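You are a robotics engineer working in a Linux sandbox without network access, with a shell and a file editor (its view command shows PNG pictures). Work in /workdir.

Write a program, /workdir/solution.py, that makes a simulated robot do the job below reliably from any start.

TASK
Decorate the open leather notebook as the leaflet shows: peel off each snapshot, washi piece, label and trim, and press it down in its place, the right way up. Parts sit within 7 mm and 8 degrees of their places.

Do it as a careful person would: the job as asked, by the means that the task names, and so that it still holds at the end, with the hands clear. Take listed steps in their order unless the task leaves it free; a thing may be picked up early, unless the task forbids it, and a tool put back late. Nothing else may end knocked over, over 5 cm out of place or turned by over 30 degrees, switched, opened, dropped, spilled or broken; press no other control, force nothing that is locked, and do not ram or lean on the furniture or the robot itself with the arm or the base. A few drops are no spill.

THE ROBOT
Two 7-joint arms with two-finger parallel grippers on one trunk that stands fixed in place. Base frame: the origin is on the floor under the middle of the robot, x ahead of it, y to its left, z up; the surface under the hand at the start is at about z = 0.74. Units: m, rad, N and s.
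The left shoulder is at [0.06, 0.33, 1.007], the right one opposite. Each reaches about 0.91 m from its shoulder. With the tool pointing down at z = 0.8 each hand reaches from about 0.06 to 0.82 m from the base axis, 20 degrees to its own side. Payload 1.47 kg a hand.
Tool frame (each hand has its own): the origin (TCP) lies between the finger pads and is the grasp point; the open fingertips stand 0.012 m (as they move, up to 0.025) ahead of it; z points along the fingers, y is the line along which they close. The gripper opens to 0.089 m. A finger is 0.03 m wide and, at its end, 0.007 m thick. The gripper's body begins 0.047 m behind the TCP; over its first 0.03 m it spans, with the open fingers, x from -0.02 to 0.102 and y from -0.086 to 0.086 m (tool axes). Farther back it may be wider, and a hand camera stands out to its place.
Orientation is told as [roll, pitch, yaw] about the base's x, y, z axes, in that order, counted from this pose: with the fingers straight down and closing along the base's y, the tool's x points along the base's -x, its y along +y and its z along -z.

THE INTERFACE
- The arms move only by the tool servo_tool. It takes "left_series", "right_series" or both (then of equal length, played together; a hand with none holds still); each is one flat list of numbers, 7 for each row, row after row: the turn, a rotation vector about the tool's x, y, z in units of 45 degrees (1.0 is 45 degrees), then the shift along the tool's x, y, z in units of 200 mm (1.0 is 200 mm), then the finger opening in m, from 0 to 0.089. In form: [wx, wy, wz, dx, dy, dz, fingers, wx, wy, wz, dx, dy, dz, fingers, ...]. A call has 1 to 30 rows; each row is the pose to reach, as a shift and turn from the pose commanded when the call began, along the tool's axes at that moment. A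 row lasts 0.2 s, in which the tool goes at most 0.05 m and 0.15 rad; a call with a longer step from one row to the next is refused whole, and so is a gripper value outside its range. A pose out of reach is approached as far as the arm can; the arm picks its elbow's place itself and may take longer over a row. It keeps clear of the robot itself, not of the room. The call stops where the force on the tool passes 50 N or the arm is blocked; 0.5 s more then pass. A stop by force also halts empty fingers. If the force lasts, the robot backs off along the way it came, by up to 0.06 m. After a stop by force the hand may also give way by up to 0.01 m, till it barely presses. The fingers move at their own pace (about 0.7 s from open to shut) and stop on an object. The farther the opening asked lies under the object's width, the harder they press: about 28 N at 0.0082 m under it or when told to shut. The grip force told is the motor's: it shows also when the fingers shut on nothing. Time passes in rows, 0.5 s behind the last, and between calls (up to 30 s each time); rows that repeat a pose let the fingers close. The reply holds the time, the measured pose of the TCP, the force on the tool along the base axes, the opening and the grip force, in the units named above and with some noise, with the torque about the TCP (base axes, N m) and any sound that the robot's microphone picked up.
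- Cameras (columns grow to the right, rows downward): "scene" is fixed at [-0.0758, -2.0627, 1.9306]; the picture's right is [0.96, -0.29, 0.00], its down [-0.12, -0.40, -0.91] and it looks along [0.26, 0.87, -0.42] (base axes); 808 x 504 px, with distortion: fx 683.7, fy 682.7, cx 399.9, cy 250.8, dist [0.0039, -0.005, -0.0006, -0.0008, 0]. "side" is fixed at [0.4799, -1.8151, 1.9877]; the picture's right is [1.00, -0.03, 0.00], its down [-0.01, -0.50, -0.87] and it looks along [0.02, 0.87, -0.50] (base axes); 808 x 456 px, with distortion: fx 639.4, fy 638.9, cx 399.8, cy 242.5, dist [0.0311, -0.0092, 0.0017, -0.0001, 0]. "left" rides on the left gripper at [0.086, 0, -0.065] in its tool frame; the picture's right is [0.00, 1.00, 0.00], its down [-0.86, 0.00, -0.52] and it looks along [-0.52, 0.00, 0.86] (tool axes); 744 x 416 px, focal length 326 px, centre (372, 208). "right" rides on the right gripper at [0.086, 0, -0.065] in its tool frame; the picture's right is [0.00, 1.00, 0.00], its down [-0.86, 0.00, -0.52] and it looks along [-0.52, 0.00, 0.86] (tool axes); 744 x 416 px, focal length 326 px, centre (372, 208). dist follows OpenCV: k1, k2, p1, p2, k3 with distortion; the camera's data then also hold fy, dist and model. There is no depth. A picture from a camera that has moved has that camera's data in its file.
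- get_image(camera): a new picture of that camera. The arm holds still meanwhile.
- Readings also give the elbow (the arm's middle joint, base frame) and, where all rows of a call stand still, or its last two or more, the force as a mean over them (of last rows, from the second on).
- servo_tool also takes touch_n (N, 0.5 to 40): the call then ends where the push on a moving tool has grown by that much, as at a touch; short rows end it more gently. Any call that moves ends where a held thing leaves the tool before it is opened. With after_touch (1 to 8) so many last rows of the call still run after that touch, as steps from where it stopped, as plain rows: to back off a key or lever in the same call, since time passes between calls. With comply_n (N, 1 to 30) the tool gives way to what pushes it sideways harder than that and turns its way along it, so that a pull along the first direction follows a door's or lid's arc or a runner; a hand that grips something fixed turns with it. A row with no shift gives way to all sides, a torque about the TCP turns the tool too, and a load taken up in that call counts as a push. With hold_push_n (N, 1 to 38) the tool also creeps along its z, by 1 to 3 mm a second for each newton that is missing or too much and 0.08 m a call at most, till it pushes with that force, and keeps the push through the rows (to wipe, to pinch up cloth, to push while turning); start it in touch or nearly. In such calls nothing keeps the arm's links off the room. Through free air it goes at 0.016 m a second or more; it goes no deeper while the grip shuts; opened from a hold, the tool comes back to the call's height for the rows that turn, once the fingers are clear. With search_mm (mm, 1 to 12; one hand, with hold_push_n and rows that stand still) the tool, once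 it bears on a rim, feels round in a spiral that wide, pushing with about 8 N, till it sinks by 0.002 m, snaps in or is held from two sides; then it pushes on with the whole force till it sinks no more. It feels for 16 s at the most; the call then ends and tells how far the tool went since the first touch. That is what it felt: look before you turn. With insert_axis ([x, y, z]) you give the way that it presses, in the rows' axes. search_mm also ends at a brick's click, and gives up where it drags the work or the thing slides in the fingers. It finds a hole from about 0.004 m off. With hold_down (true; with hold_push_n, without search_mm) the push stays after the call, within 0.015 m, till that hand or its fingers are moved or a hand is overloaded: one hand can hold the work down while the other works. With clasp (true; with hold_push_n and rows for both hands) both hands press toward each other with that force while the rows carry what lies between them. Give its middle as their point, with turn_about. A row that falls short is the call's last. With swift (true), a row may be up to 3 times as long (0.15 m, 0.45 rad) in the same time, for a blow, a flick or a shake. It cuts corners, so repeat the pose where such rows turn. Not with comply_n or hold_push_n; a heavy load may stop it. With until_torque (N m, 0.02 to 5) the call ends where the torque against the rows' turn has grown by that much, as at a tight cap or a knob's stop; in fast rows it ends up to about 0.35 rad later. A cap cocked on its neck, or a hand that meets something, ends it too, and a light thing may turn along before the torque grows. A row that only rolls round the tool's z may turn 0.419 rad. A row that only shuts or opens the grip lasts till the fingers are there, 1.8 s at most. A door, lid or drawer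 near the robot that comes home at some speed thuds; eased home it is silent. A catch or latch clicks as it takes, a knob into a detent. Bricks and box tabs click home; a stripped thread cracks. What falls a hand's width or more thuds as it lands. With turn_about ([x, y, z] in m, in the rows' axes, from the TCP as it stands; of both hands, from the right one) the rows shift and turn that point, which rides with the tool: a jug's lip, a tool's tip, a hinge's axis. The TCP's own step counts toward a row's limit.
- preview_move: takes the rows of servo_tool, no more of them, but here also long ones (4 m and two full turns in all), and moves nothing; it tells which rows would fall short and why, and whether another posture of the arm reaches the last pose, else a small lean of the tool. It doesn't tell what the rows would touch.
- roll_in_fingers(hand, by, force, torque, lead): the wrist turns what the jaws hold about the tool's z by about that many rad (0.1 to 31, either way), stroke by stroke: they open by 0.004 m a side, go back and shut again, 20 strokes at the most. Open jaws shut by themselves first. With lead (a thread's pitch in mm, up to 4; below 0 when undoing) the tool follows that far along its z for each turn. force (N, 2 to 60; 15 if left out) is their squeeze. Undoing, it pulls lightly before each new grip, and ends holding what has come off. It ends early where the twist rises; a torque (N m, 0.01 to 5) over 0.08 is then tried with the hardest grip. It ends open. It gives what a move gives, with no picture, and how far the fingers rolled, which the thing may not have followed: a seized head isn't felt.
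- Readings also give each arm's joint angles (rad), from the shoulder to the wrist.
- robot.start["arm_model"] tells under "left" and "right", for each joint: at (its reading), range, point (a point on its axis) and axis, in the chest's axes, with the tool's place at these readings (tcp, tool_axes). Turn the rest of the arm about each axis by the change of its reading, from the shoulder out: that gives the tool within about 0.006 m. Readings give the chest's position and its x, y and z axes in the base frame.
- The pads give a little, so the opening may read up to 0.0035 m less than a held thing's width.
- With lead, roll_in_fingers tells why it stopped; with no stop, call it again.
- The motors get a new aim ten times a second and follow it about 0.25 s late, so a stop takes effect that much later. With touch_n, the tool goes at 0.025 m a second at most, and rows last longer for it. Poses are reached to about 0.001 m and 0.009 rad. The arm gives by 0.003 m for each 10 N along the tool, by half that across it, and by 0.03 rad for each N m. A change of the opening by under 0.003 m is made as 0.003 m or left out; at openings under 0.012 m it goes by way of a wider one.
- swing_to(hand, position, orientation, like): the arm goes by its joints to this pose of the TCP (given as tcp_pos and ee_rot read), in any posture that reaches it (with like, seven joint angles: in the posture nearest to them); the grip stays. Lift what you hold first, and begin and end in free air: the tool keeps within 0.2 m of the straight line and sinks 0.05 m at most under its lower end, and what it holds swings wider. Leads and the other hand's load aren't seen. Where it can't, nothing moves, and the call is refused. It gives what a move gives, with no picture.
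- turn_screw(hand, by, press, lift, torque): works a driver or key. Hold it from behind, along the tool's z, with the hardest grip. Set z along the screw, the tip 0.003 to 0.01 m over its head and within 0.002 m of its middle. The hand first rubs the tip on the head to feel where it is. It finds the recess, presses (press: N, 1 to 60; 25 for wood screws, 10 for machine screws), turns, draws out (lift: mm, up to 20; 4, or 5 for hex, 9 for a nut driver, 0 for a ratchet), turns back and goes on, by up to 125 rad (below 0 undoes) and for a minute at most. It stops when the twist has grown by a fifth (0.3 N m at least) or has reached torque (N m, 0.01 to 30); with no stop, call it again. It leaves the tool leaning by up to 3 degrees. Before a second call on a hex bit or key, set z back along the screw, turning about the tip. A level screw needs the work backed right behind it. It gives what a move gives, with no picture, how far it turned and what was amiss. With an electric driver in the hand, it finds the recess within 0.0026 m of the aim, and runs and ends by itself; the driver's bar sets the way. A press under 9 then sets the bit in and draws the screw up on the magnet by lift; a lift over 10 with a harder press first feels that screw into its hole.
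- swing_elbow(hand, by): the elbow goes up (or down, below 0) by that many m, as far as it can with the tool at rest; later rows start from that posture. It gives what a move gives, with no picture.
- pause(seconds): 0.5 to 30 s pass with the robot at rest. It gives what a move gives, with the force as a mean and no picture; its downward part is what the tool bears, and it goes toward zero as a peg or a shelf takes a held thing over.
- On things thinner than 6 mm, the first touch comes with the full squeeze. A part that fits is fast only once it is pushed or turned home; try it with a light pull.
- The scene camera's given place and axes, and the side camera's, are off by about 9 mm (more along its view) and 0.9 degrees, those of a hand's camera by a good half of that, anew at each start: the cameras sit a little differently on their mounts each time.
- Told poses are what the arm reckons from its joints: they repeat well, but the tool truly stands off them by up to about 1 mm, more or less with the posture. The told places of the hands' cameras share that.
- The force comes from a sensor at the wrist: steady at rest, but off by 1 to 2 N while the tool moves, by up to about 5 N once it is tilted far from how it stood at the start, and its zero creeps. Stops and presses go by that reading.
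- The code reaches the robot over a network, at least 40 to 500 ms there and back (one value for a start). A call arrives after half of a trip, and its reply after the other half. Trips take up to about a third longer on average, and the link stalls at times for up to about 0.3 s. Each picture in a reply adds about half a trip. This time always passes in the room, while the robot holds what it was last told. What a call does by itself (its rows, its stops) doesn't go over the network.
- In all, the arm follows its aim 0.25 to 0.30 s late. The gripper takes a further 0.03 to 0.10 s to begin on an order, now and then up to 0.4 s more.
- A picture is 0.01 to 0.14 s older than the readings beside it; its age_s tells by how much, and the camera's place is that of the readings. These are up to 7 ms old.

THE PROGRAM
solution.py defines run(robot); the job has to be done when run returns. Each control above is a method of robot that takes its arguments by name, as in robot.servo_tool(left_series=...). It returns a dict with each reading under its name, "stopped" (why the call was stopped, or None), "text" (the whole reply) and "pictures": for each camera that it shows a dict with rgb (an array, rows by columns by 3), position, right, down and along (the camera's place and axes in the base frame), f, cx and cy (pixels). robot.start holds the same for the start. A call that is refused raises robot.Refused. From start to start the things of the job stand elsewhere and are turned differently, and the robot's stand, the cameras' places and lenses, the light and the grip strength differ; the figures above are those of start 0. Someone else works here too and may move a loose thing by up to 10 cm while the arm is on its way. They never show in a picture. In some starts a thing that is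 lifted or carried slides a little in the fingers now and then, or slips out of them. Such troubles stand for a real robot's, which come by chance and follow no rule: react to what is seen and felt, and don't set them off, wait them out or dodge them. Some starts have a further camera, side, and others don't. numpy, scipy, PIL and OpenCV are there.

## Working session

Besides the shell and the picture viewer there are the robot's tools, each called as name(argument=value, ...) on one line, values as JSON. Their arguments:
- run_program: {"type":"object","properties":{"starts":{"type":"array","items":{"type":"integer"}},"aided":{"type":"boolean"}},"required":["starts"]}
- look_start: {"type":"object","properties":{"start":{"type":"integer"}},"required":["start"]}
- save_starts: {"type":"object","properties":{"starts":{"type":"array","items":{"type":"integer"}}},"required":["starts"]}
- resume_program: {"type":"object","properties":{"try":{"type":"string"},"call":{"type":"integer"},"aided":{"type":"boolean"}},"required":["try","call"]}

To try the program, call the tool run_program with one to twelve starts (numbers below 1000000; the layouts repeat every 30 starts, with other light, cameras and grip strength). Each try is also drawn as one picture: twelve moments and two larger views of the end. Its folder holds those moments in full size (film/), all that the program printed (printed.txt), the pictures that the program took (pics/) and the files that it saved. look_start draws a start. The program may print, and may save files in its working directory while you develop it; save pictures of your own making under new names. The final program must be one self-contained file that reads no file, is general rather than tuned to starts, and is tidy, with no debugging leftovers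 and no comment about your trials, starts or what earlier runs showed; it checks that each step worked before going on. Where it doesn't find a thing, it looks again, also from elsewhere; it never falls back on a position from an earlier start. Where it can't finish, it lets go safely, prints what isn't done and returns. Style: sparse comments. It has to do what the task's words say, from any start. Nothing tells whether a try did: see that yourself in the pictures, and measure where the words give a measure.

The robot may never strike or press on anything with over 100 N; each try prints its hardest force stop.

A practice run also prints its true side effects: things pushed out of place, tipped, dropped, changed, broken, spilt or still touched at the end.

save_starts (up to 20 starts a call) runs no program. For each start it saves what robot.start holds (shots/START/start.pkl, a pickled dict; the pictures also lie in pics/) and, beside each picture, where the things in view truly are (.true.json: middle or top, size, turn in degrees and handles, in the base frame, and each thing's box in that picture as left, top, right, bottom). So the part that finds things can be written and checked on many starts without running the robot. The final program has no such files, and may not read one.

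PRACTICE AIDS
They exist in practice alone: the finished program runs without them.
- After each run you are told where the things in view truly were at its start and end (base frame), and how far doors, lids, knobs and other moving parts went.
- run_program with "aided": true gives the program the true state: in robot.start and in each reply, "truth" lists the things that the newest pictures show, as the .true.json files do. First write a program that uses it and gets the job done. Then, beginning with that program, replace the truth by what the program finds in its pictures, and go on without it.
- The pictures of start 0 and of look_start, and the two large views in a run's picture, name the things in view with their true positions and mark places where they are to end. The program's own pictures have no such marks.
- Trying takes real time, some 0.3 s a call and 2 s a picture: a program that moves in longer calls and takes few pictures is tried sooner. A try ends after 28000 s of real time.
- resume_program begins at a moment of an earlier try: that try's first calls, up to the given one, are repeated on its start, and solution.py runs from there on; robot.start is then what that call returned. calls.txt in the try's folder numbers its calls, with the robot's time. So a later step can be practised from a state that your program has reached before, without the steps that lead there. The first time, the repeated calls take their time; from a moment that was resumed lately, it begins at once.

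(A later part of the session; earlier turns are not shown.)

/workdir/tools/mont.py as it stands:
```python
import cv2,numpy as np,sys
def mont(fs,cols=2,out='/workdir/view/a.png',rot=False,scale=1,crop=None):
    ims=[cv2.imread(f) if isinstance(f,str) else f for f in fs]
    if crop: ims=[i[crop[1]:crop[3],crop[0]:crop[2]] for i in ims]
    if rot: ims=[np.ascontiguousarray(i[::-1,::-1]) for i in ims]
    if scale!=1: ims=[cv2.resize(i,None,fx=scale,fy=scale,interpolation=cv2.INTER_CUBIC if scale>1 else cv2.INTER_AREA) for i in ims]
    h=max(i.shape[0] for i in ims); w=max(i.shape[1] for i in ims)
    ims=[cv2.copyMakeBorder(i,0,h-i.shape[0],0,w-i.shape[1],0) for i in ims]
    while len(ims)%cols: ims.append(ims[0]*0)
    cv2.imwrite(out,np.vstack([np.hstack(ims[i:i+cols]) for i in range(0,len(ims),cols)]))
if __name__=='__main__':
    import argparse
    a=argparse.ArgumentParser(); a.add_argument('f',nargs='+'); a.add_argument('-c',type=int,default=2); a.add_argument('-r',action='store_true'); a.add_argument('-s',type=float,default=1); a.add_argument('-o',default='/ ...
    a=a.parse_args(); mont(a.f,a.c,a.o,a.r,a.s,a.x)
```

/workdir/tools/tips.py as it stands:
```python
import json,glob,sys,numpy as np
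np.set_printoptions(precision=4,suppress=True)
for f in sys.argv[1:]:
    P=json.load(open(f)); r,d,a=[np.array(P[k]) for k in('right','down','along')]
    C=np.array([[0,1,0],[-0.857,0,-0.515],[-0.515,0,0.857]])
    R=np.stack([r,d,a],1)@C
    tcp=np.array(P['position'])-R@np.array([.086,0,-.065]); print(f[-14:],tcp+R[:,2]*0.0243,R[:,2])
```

```bash
cd /workdir; head -n 150 runs/055_start39/printed.txt | cut -c1-170
```

```text
[2s #4] spot_book False 0.41 [ -90. -150.    2.] 0.0
[9s #8] spot_book False 0.34 [ -90. -150.    2.] 0.0
[17s #12] spot_book True 0.46 [-3.  0.  2.] 0.0
[44s #23] spot_book True 0.44 [0. 0. 0.] 0.0
[62s #38] calibrated left [ 3.4 -1.2  0.3  1.  -6.9 -3.9] 556 [589.9 150.2 753. ] [-0.1  0.2  0. ] 0.2
[85s #57] calibrated right [ 4.4  3.4 -6.1 -4.9 -2.5 -1.7] 360 [589.5 150.6 753. ] [-0.5  0.6  0. ] 0.0
  shelved 14 of 14 missing [] max err 2.7384975579551902
[85s #59] snow snapshot right (-270, -1, 50, 68)
    [89s #61] pinpoint 0.56 from guess [0. 1. 0.] -0.5 err [-0.4  1.4  0. ] -0.5 
    [101s #67] peel w 0.5 
    [104s #69] book True 132 [589.3 150.7] 0.0 err [-0.7  0.7  0. ] 0.0
    [110s #73] book True 26 [589.6 152.3] -0.3 err [0.6 1.3 0. ] -0.3
    flat 0.48 [ 1.5 -1.5  0. ] 0.0
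    [115s #75] lay w 30.700000000000003 0,-1,14 1,0,8
    [147s #85] press w 0.0 -4,-2,9 -5,-4,13 -6,-6,16 -7,-6,19 -8,-6,18 -9,-6,18 -7,-6,20 -8,-7,21
    [149s #87] book True 79 [590.6 153.2] -0.0 err [-0.4  1.2  0. ] -0.0
    [149s #87] pinpoint 0.43 from guess [ 1.  -0.5  0. ] -0.5 err [-0.2  0.9  0. ] -0.5 TRUE OFF [ 0.7 -0.2  0. ] 0.0
[156s #93] sunset snapshot left (270, 1, 32, 68)
    [160s #95] pinpoint 0.71 from guess [-0. -1.  0.] 0.5 err [-0.4  0.2  0. ] 0.5 
    wiggle 3 [ 1.6 -0.2  0. ]
    [175s #102] peel w 0.5 1,-1,-7
    [178s #104] book True 50 [590.2 151.7] 0.2 err [-0.8 -0.3  0. ] 0.2
    [184s #108] book True 41 [589.4 152. ] 0.1 err [-0.6  0.   0. ] 0.1
    flat 0.7 [ 1.  -1.5  0. ] 0.0
    [189s #110] lay w 24.400000000000002 1,0,5 0,0,8 1,0,7
    [218s #118] press w 0.0 -9,2,19 -9,3,19 -8,3,19 -9,4,19 -10,4,22 -10,3,19
    [220s #120] book True 70 [592.  150.7] 0.3 err [ 0.  -0.3  0. ] 0.3
    [220s #120] pinpoint 0.73 from guess [ 0.5 -1.5  0. ] 0.5 err [-0.  -0.4  0. ] 0.8 TRUE OFF [ 0.9 -1.   0. ] 0.0
[220s #121] meadow snapshot left (270, 1, 32, 68)
    [223s #123] pinpoint 0.56 from guess [-0.  -0.5  0. ] 0.5 err [-0.6 -0.3  0. ] 0.5 
    wiggle 3 [ 1.7 -0.2  0.6]
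    [236s #130] peel w 0.5 4,1,2 2,0,-6
    [239s #132] book True 145 [593.  150.7] 0.3 err [ 1.  -0.3  0. ] 0.3
    [246s #136] book True 49 [592.7 149.1] 0.5 err [ 0.7 -1.9  0. ] 0.5
    flat 0.61 [1.5 2.  0. ] 0.0
    [248s #138] book True 45 [589.4 149.6] 0.7 err [ 0.4 -1.4  0. ] 0.7
    flat 0.6 [1.5 1.5 0. ] 0.0
    [254s #140] lay w 24.7 1,0,6 0,0,9 -1,2,8 1,0,8
    [280s #148] press w 0.0 -12,1,28 -10,1,23 -8,1,18 -9,0,20 -10,-2,22 -8,1,19
    [281s #150] book True 92 [591.1 150.7] 0.5 err [ 0.1 -0.3  0. ] 0.5
    [281s #150] pinpoint 0.68 from guess [1. 1. 0.] 0.5 err [-0.7  0.7  0. ] 1.0 TRUE OFF [ 1.3 -0.4  0. ] 0.0
[281s #151] lake snapshot left (270, 1, 50, 68)
    [284s #153] pinpoint 0.59 from guess [ 0.5 -0.5  0. ] 0.5 err [-0.1  0.4  0. ] 0.5 
    [296s #159] peel w 0.5 
    [298s #161] book True 93 [591.  150.5] 0.6 err [ 1.  -0.5  0. ] 0.6
    [304s #165] book True 44 [588.4 149. ] 0.9 err [-0.6 -1.   0. ] 0.9
    flat 0.65 [7. 1. 0.] 0.0
    [307s #167] book True 47 [581.8 148.2] 1.2 err [-0.2 -1.8  0. ] 0.2
    flat 0.65 [7. 1. 0.] 0.0
    [309s #169] book True 40 [577.2 147.3] 1.1 err [ 0.2 -1.7  0. ] 0.1
    flat 0.62 [-1.5  2.   0. ] 0.0
    [314s #171] lay w 33.300000000000004 1,0,5 -1,0,14 2,0,8 -2,0,7 1,-1,5
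    [340s #179] press w 0.0 -8,0,17 -9,0,17 -8,0,18 -10,0,20 -10,-1,22 -8,0,19
    [342s #181] book True 123 [579.8 148.2] 0.9 err [ 0.8 -0.8  0. ] -0.1
    [342s #181] pinpoint 0.73 from guess [-2.  1.  0.] 0.5 err [-0.7  0.4  0. ] 0.4 TRUE OFF [-0.3 -0.4  0. ] 0.0
[342s #182] teal washi left (270, 1, 50, 68)
    [344s #184] pinpoint 0.45 from guess [2.5 0.  0. ] 0.5 err [-0.1  0.1  0. ] 0.5 
    [356s #190] peel w 0.5 
    [360s #192] book True 62 [578.6 148.5] 0.9 err [-0.4 -0.5  0. ] -0.1
    [367s #196] book False 0 [578.6 148.5] 0.9 err [-0.4 -0.5  0. ] -0.1
    flat 0.42 [-0.5  4.   0. ] 0.0
    [369s #198] book False 0 [578.6 148.5] 0.9 err [ 2.6 -3.5  0. ] 0.9
    flat 0.39 [-1.5 -0.5  0. ] 0.0
    [374s #200] lay w 32.800000000000004 0,-2,4 0,-2,11 0,2,6 -2,-2,8
    [388s #205] press w 0.0 -5,4,17 -6,5,19 -6,5,19
    [389s #207] book True 32 [575.  150.9] 0.5 err [-1.  -0.1  0. ] 0.5
    [389s #207] pinpoint 0.5 from guess [1. 5. 0.] 0.5 err [0.5 4.3 0. ] 0.0 TRUE OFF [0.3 0.2 0. ] 1.0
[389s #208] beige washi left (270, 1, 50, 68)
    [393s #210] pinpoint 0.49 from guess [2.  0.5 0. ] 0.5 err [-0.6  0.1  0. ] 0.5 
    [405s #216] peel w 0.5 
    [409s #218] book True 51 [576.4 151.3] 0.3 err [0.4 0.3 0. ] 0.3
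    [416s #222] book False 4 [576.4 151.3] 0.3 err [0.4 0.3 0. ] 0.3
    flat 0.44 [ 0.5 -1.   0. ] 0.0
    [421s #224] lay w 32.5 1,-2,3 0,-1,10 -1,-1,8
    [435s #229] press w 0.0 -7,5,22 -6,5,20 -8,4,22
    [436s #231] book True 48 [576.3 151.1] 0.4 err [0.3 0.1 0. ] 0.4
    [436s #231] pinpoint 0.53 from guess [0. 0. 0.] -0.5 err [-0.4 -0.7  0. ] -0.1 TRUE OFF [0.3 0.6 0. ] 0.0
[443s #237] blue washi left (270, 1, 50, 68)
    [449s #239] pinpoint 0.65 from guess [ 1.5 -1.   0. ] 0.5 err [-0.9 -0.2  0. ] 0.5 
    [461s #245] peel w 0.5 3,-1,3
    [464s #247] book True 94 [576.1 150.4] 0.3 err [ 0.1 -0.6  0. ] 0.3
    [470s #251] book True 77 [575.6 150.5] 0.4 err [-0.4 -0.5  0. ] 0.4
    flat 0.67 [2.5 1.  0. ] 0.0
    [472s #253] book False 2 [575.6 150.5] 0.4 err [ 5.6 -0.5  0. ] 0.4
    flat 0.68 [-3.  1.  0.] 0.0
    [475s #255] book True 81 [572.  149.6] 0.4 err [-0.  -1.4  0. ] 0.4
    flat 0.67 [4. 1. 0.] 0.0
    [482s #258] lay w 32.5 1,0,5 0,0,12 -2,1,6 0,0,3 -2,0,4 0,0,6
    [496s #263] press w 0.0 -10,1,18 -9,0,17 -9,2,20
    [497s #265] book True 119 [568.2 148.9] 0.5 err [ 0.2 -1.1  0. ] 0.5
    [497s #265] pinpoint 0.73 from guess [4.  1.5 0. ] 0.5 err [-0.8 -0.1  0. ] -0.0 TRUE OFF [4.9 1.1 0. ] 1.0
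[504s #269] red washi right (-90, 1, 50, 68)
    [508s #271] pinpoint 0.61 from guess [ 2.5 -0.5  0. ] 0.5 err [0.1 0.6 0. ] 0.5 
    [520s #277] peel w 0.5 
    [524s #279] book True 74 [569.2 151. ] 0.0 err [1.2 1.  0. ] 0.0
    [531s #283] book True 37 [569.1 151. ] 0.1 err [1.1 1.  0. ] 0.1
    flat 0.46 [-3.  1.  0.] 0.0
    [533s #285] book True 36 [566.5 148.4] 0.2 err [0.5 0.4 0. ] 0.2
    flat 0.44 [-3.  1.  0.] 0.0
    [535s #287] book True 34 [564.4 144.2] 0.6 err [0.4 0.2 0. ] -0.4
    flat 0.44 [-2.5  1.   0. ] 0.0
    [542s #290] lay w 32.800000000000004 0,-1,8 -1,1,5 -1,-1,4 0,0,4 -2,-1,8
    [556s #295] press w 0.0 -6,-7,20 -7,-6,20 -6,-7,19
    [557s #297] book True 68 [564.5 143.6] 0.8 err [0.5 0.6 0. ] -0.2
    [557s #297] pinpoint 0.57 from guess [-3.5  2.   0. ] -0.5 err [-0.3 -0.2  0. ] 0.3 TRUE OFF [-4.   2.5  0. ] -1.0
[557s #298] pink label right (-90, 1, 32, 68)
    [561s #300] pinpoint 0.58 from guess [3.  0.5 0. ] 0.0 err [0.7 0.4 0. ] 0.0 
    [572s #306] peel w 0.5 -3,0,0 -3,0,0 -3,-1,0 -3,-1,1 -3,0,0 -3,-1,0
    [576s #308] book True 64 [565. 144.] 0.7 err [1. 1. 0.] -0.3
    [582s #312] book True 52 [565.2 145.6] 0.6 err [1.2 0.6 0. ] -0.4
    flat 0.27 [-2.5 -1.5  0. ] 0.0
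    [584s #314] book True 50 [564.4 144.8] 0.8 err [1.4 0.7 0. ] -0.2
    flat 0.34 [0. 5. 0.] 0.0
    [586s #316] book True 47 [560.3 144. ] -0.0 err [1.3 1.  0. ] -0.0
    flat 0.3 [-0.5  2.5  0. ] 0.0
    [592s #319] lay w 22.9 2,0,4 -1,-1,4 -1,-1,4 -1,-1,4 -2,-3,10
    [606s #324] press w 0.0 -7,-8,21 -7,-8,21 -7,-8,19
    [607s #326] book True 74 [560.9 144.6] -0.0 err [0.9 0.6 0. ] -0.0
    [607s #326] pinpoint 0.4 from guess [16.1  1.   0. ] -2.0 err [ 7.2 -0.4  0. ] -3.0 TRUE OFF [8.2 2.2 0. ] 1.0
[612s #330] yellow label left (270, 1, 32, 68)
    [617s #332] pinpoint 0.54 from guess [ 3.  -0.5  0. ] 0.0 err [-0.6  0.2  0. ] 0.0 
    [628s #338] peel w 0.5 
    [632s #340] book True 74 [560.5 144. ] 0.3 err [0.5 0.  0. ] 0.3
    [639s #344] book True 40 [559.7 146.7] -0.1 err [-0.3 -0.3  0. ] -0.1
    flat 0.44 [ 1. -3.  0.] 0.0
    [641s #346] book True 36 [559.5 147.1] 0.1 err [0.5 0.1 0. ] 0.1
    flat 0.45 [-0.5  2.   0. ] 0.0
    [646s #348] lay w 22.4 -2,-3,6 0,0,5 -2,-1,4 -2,-2,7
    [659s #353] press w 0.0 -12,3,29 -7,3,20 -7,1,19
    [660s #355] book True 74 [560.6 147.9] -0.4 err [ 0.6 -0.1  0. ] 0.6
    [660s #355] pinpoint 0.56 from guess [5. 2. 0.] 0.0 err [ 0.4 -1.   0. ] -0.4 TRUE OFF [5.6 2.9 0. ] 1.0
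[660s #356] wax seal left (180, 0, 90, 90)
    [663s #358] pinpoint 0.69 from guess [1.5 0.5 0. ] 0.0 err [0.4 0.8 0. ] 0.0 
    [672s #365] book True 74 [560.6 147.9] -0.3 err [ 0.6 -0.1  0. ] 0.7
    [679s #371] book True 74 [560.4 148.3] -0.4 err [0.4 0.3 0. ] 0.6
    [679s #371] pinpoint 0.7 from guess [-0.5 -0.   0. ] 0.0 err [0.7 0.5 0. ] -0.4 TRUE OFF [-1.  -1.2  0. ] 1.0
    [679s #371] move_trim w 60.1 
    [683s #374] press w 0.0 -8,3,19
    [684s #376] book True 74 [560.7 148.1] -0.4 err [0.7 0.1 0. ] 0.6
    [684s #376] pinpoint 0.72 from guess [-0.5 -0.   0. ] 0.0 err [0.9 0.3 0. ] -0.4 TRUE OFF [-1.  -1.2  0. ] 1.0
[684s #377] gold star left (180, 0, 90, 90)
    [688s #379] pinpoint 0.57 from guess [1.5 0.  0. ] 0.5 err [-0.2  0.9  0. ] 0.5 
    [697s #386] book True 52 [560.1 148.1] -0.3 err [0.1 0.1 0. ] 0.7
    [704s #392] book True 50 [560.2 148.1] -0.3 err [0.2 0.1 0. ] 0.7
    [704s #392] pinpoint 0.49 from guess [0.5 0.5 0. ] -0.0 err [-0.8  0.1  0. ] 0.7 TRUE OFF [ 1.7 -0.1  0. ] 0.0
    [704s #392] move_trim w 59.5 
    [709s #395] press w 0.0 -5,1,15
    [710s #397] book True 48 [560.3 148.2] -0.3 err [0.3 0.2 0. ] 0.7
    [710s #397] pinpoint 0.5 from guess [0.5 0.  0. ] -0.5 err [-0.6 -0.2  0. ] 0.2 TRUE OFF [ 1.7 -0.1  0. ] 0.0
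[715s #401] purple heart right (-180, 0, 90, 90)
```

View /workdir/runs/055_start39/film.png

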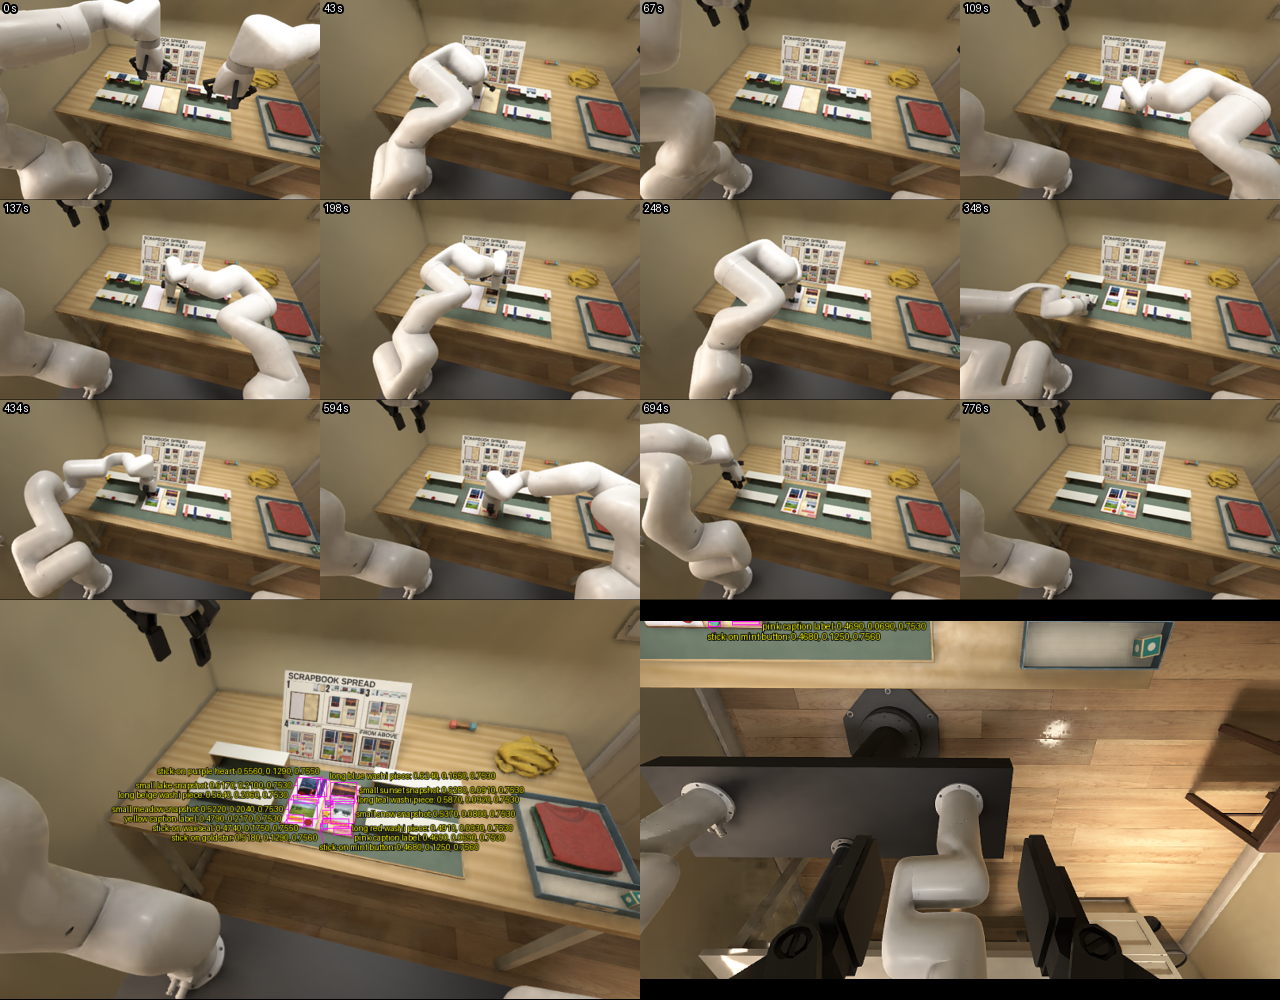

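```bash
cd /workdir; ls runs/055_start39/pics/*.png | sed 's/.*\///' | tr '\n' ' '; sed -n 160,175p runs/055_start39/calls.txt | cut -c1-200
```

```text
000_left.png 000_right.png 000_scene.png 000_side.png 003_left.png 004_right.png 008_left.png 009_right.png 013_left.png 014_right.png 018_left.png 019_right.png 033_left.png 036_left.png 040_left.png 043_left.png 047_left.png 055_right.png 062_right.png 069_right.png 074_right.png 084_right.png 089_right.png 108_right.png 117_left.png 128_left.png 133_left.png 147_left.png 151_left.png 161_left.png 165_left.png 168_left.png 182_left.png 185_left.png 194_left.png 198_left.png 200_left.png 202_left.png 216_left.png 219_left.png 228_left.png 233_left.png 235_left.png 245_left.png 248_left.png 257_left.png 261_left.png 271_left.png 279_left.png 288_left.png 292_left.png 294_left.png 296_left.png 307_left.png 313_right.png 322_right.png 326_right.png 328_right.png 331_right.png 341_right.png 344_right.png 353_right.png 357_right.png 359_right.png 361_right.png 372_right.png 378_left.png 387_left.png 391_left.png 393_left.png 403_left.png 406_left.png 413_left.png 419_left.png 424_left.png 427_left.png 435_left.png 441_left.png 446_left.png 452_right.png 459_right.png 466_right.png 472_right.png 475_right.png 482_right.png 488_right.png 493_right.png 160 297.8 s servo_tool
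161 297.9 s get_image
162 299.5 s servo_tool
163 302.8 s servo_tool
164 304.4 s servo_tool
165 304.6 s get_image
166 306.8 s servo_tool
167 306.9 s get_image
168 309.2 s servo_tool
169 309.3 s get_image
170 313.1 s servo_tool
171 314.4 s servo_tool
172 315.8 s servo_tool
173 318.3 s servo_tool
174 322.1 s servo_tool
175 326.2 s servo_tool
```

```bash
cd /workdir/runs/055_start39/pics; python3 ../../../tools/mont.py -c 3 -x 130 60 620 416 084_right.png 133_left.png 165_left.png 198_left.png 200_left.png 202_left.png 357_right.png 359_right.png 361_right.png 391_left.png 393_left.png 403_left.png 372_right.png 326_right.png 331_right.png
```

```text
(no output)
```

View /workdir/view/a.png

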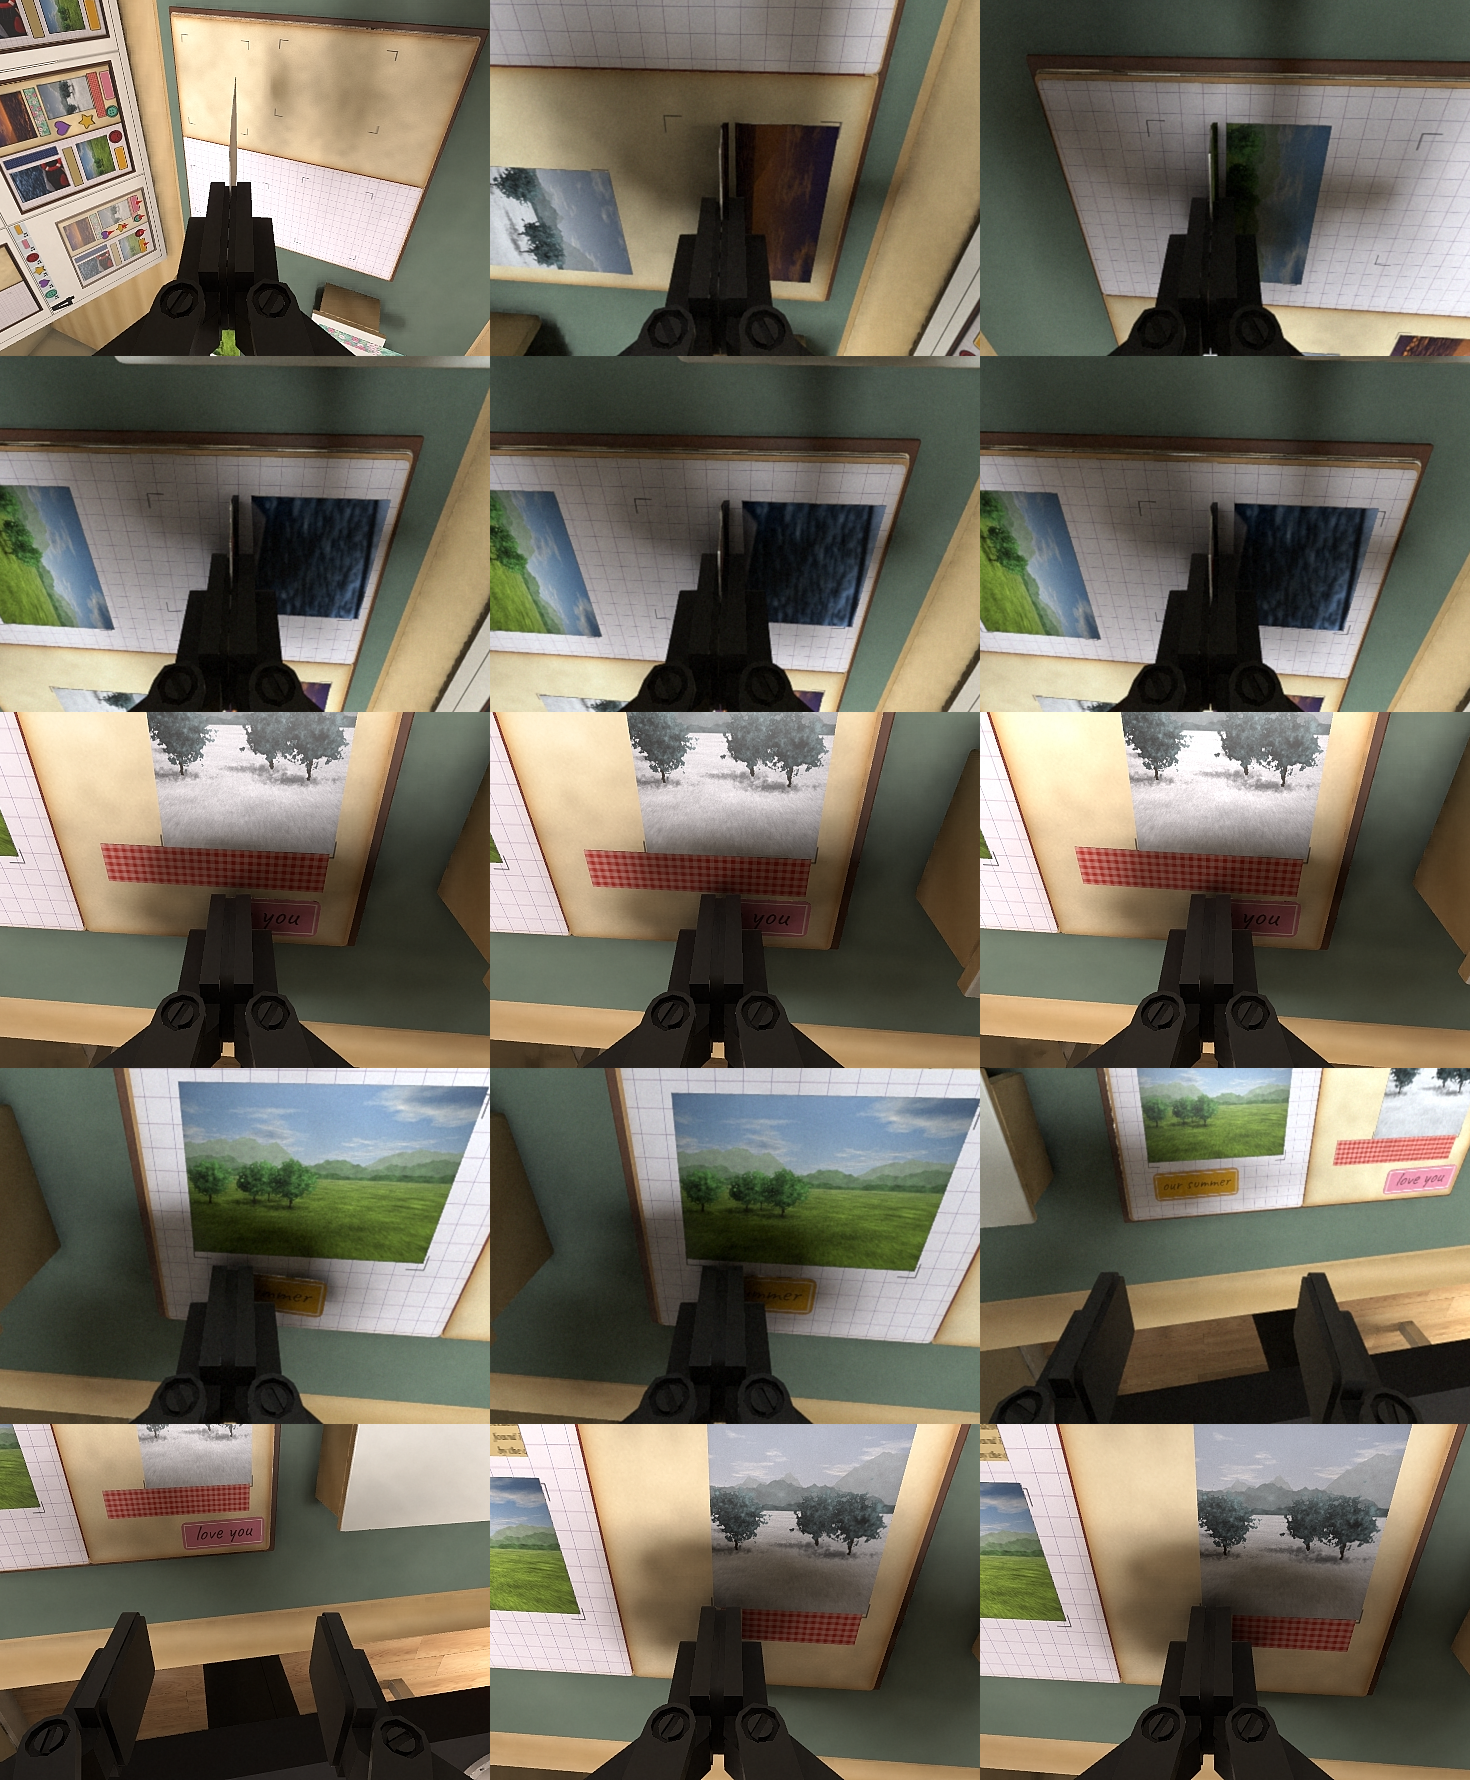

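```bash
cd /workdir/runs/055_start39/pics; python3 ../../../tools/tips.py 089_right.json 133_left.json 165_left.json 168_left.json 194_left.json 198_left.json 200_left.json 202_left.json 292_left.json 294_left.json 296_left.json 326_right.json 328_right.json 331_right.json 357_right.json 359_right.json 361_right.json 391_left.json 393_left.json; cd ..; ls; sed -n '/^ *$/d;1,3p' calls.txt
```

```text
089_right.json [0.5539 0.0851 0.763 ] [-0.0633  0.0055 -0.9978]
133_left.json [0.6485 0.0963 0.7615] [-0.0652 -0.0051 -0.9977]
165_left.json [0.5428 0.2056 0.7598] [-0.0592 -0.0081 -0.9981]
168_left.json [0.5394 0.2051 0.7577] [-0.0696 -0.0074 -0.9974]
194_left.json [0.6634 0.2141 0.9021] [ 0.3751  0.0046 -0.9268]
198_left.json [0.6354 0.2129 0.7648] [-0.0594 -0.0067 -0.998 ]
200_left.json [0.6281 0.2125 0.7609] [-0.0616 -0.0037 -0.9979]
202_left.json [0.6185 0.2116 0.7591] [-0.0706 -0.0052 -0.9972]
292_left.json [0.6231 0.1673 0.7619] [-0.058  -0.0115 -0.9981]
294_left.json [0.6171 0.1671 0.7577] [-0.0668 -0.0061 -0.9976]
296_left.json [0.6204 0.1661 0.7571] [-0.0644 -0.0073 -0.9978]
326_right.json [0.4999 0.1081 0.7598] [-0.0006  0.0734 -0.9972]
328_right.json [0.497  0.1055 0.7571] [-0.0027  0.073  -0.9972]
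331_right.json [0.4957 0.1009 0.7564] [-0.0038  0.0704 -0.9974]
357_right.json [0.4737 0.0815 0.7564] [-0.0001  0.0706 -0.9973]
359_right.json [0.4752 0.078  0.756 ] [-0.0032  0.066  -0.9978]
361_right.json [0.4696 0.0788 0.7559] [-0.0032  0.0659 -0.9977]
391_left.json [0.475  0.228  0.7571] [-0.0029  0.0736 -0.9972]
393_left.json [0.4772 0.229  0.7561] [-0.0061  0.0733 -0.9971]
calls.txt
film
film.png
pics
printed.txt
solution.py
1 1.2 s servo_tool
2 2.5 s servo_tool
3 2.7 s get_image
```

```bash
cd /workdir; ls -lt exp | head -40; for r in $(ls runs | sed -n 25,53p); do echo "== $r: $(grep -c . runs/$r/printed.txt)"; grep -h -E "def spread" -A8 runs/$r/solution.py | md5sum; done | paste - - | head -40; grep -h -E "def spread" -A8 runs/052_start4/solution.py; grep -l -E "0\.003[^0-9]*\]|,0\.004\)|,0\.003\)" exp/*.py
```

```text
total 208
-rw-r--r-- 1 agent agent 3778 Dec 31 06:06 dbg.py
-rw-r--r-- 1 agent agent 1237 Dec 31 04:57 c1.py
-rw-r--r-- 1 agent agent 9837 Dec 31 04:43 j4.py
-rw-r--r-- 1 agent agent 9671 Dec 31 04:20 j3.py
-rw-r--r-- 1 agent agent 2305 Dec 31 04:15 k16.py
-rw-r--r-- 1 agent agent 1838 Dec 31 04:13 k15.py
-rw-r--r-- 1 agent agent 1599 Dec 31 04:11 k14.py
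-rw-r--r-- 1 agent agent 1294 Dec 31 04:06 k13.py
-rw-r--r-- 1 agent agent 1815 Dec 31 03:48 k12.py
-rw-r--r-- 1 agent agent  926 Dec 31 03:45 k11.py
-rw-r--r-- 1 agent agent  896 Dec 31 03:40 k10.py
-rw-r--r-- 1 agent agent 1907 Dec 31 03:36 k9.py
-rw-r--r-- 1 agent agent 1280 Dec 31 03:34 k8.py
-rw-r--r-- 1 agent agent 2246 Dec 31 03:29 k7.py
-rw-r--r-- 1 agent agent  811 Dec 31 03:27 k6.py
-rw-r--r-- 1 agent agent 2160 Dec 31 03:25 k5.py
-rw-r--r-- 1 agent agent  573 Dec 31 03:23 k4.py
-rw-r--r-- 1 agent agent  902 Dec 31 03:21 k3.py
-rw-r--r-- 1 agent agent 2076 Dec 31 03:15 k2.py
-rw-r--r-- 1 agent agent 1033 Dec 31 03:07 k1.py
-rw-r--r-- 1 agent agent 7963 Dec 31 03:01 j2.py
-rw-r--r-- 1 agent agent 7902 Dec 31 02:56 j1.py
-rw-r--r-- 1 agent agent  939 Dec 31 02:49 e21.py
-rw-r--r-- 1 agent agent  732 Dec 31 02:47 e20.py
-rw-r--r-- 1 agent agent  274 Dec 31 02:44 e19.py
-rw-r--r-- 1 agent agent  313 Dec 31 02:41 e18.py
-rw-r--r-- 1 agent agent  719 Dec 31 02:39 e17.py
-rw-r--r-- 1 agent agent 1249 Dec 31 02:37 e16.py
-rw-r--r-- 1 agent agent 1091 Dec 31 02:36 p2.py
-rw-r--r-- 1 agent agent  721 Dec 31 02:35 p1.py
-rw-r--r-- 1 agent agent 1516 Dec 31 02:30 e15.py
-rw-r--r-- 1 agent agent  944 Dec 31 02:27 e14.py
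-rw-r--r-- 1 agent agent  707 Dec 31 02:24 e13.py
-rw-r--r-- 1 agent agent 1065 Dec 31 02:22 e12.py
-rw-r--r-- 1 agent agent  569 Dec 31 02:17 e11.py
-rw-r--r-- 1 agent agent  978 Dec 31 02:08 e10.py
-rw-r--r-- 1 agent agent  710 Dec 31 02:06 e9.py
-rw-r--r-- 1 agent agent  668 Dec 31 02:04 e8.py
-rw-r--r-- 1 agent agent 1110 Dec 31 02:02 e7.py
== 027_start8: 43	d41d8cd98f00b204e9800998ecf8427e  -
== 028_start4: 12	d41d8cd98f00b204e9800998ecf8427e  -
== 029_start4: 51	d41d8cd98f00b204e9800998ecf8427e  -
== 030_start4: 125	d41d8cd98f00b204e9800998ecf8427e  -
== 031_start4: 52	d41d8cd98f00b204e9800998ecf8427e  -
== 032_start4: 12	d41d8cd98f00b204e9800998ecf8427e  -
== 033_start4: 29	d41d8cd98f00b204e9800998ecf8427e  -
== 034_start4: 14	d41d8cd98f00b204e9800998ecf8427e  -
== 035_start4: 13	d41d8cd98f00b204e9800998ecf8427e  -
== 036_start4: 17	d41d8cd98f00b204e9800998ecf8427e  -
== 037_start4: 10	d41d8cd98f00b204e9800998ecf8427e  -
== 038_start4: 26	d41d8cd98f00b204e9800998ecf8427e  -
== 039_start4: 4	d41d8cd98f00b204e9800998ecf8427e  -
== 040_start4: 25	d41d8cd98f00b204e9800998ecf8427e  -
== 041_start4: 5	d41d8cd98f00b204e9800998ecf8427e  -
== 042_start4: 11	d41d8cd98f00b204e9800998ecf8427e  -
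== 043_start4: 12	d41d8cd98f00b204e9800998ecf8427e  -
== 044_start4: 11	d41d8cd98f00b204e9800998ecf8427e  -
== 045_start4: 10	d41d8cd98f00b204e9800998ecf8427e  -
== 046_start4: 8	d41d8cd98f00b204e9800998ecf8427e  -
== 047_start4: 11	d41d8cd98f00b204e9800998ecf8427e  -
== 048_start4: 12	d41d8cd98f00b204e9800998ecf8427e  -
== 049_start4: 21	d41d8cd98f00b204e9800998ecf8427e  -
== 050_start4: 12	d41d8cd98f00b204e9800998ecf8427e  -
== 051_start4: 10	d41d8cd98f00b204e9800998ecf8427e  -
== 052_start4: 209	31b35cc5a87cf98ff7ff145492693e85  -
== 053_start18: 128	6071d85b7051e96fcfd7928c161c8716  -
== 053_start4: 40	6071d85b7051e96fcfd7928c161c8716  -
== 054_start35: 14	d41d8cd98f00b204e9800998ecf8427e  -
    def spread(self,dip):
        low=np.arcsin((GRIP+3*MM)/self.flap); gap=self.flap*(np.cos(low)+.5)-3.5*MM; over=90+np.degrees(3*MM/gap)
        low=np.degrees(low)
        rows=[self.under(dip+(low-dip)*k,dip+(over-dip)*k,max(k*gap,0.012),GRIP) for k in(.4,.6,.8,1)]
        pin=rows[-1].shifted(-8*MM*UP); more=self.flap*(1-np.cos(np.radians(low)))+6*MM
        back=pin.shifted(self.hinge.at(-more/2)-self.hinge.origin)
        return rows,[pin,pin,pin,back,back._replace(width=gap+more)]
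class Job:
    def __init__(self,robot):
exp/e10.py
exp/e8.py
exp/j1.py
exp/j2.py
exp/k13.py
```

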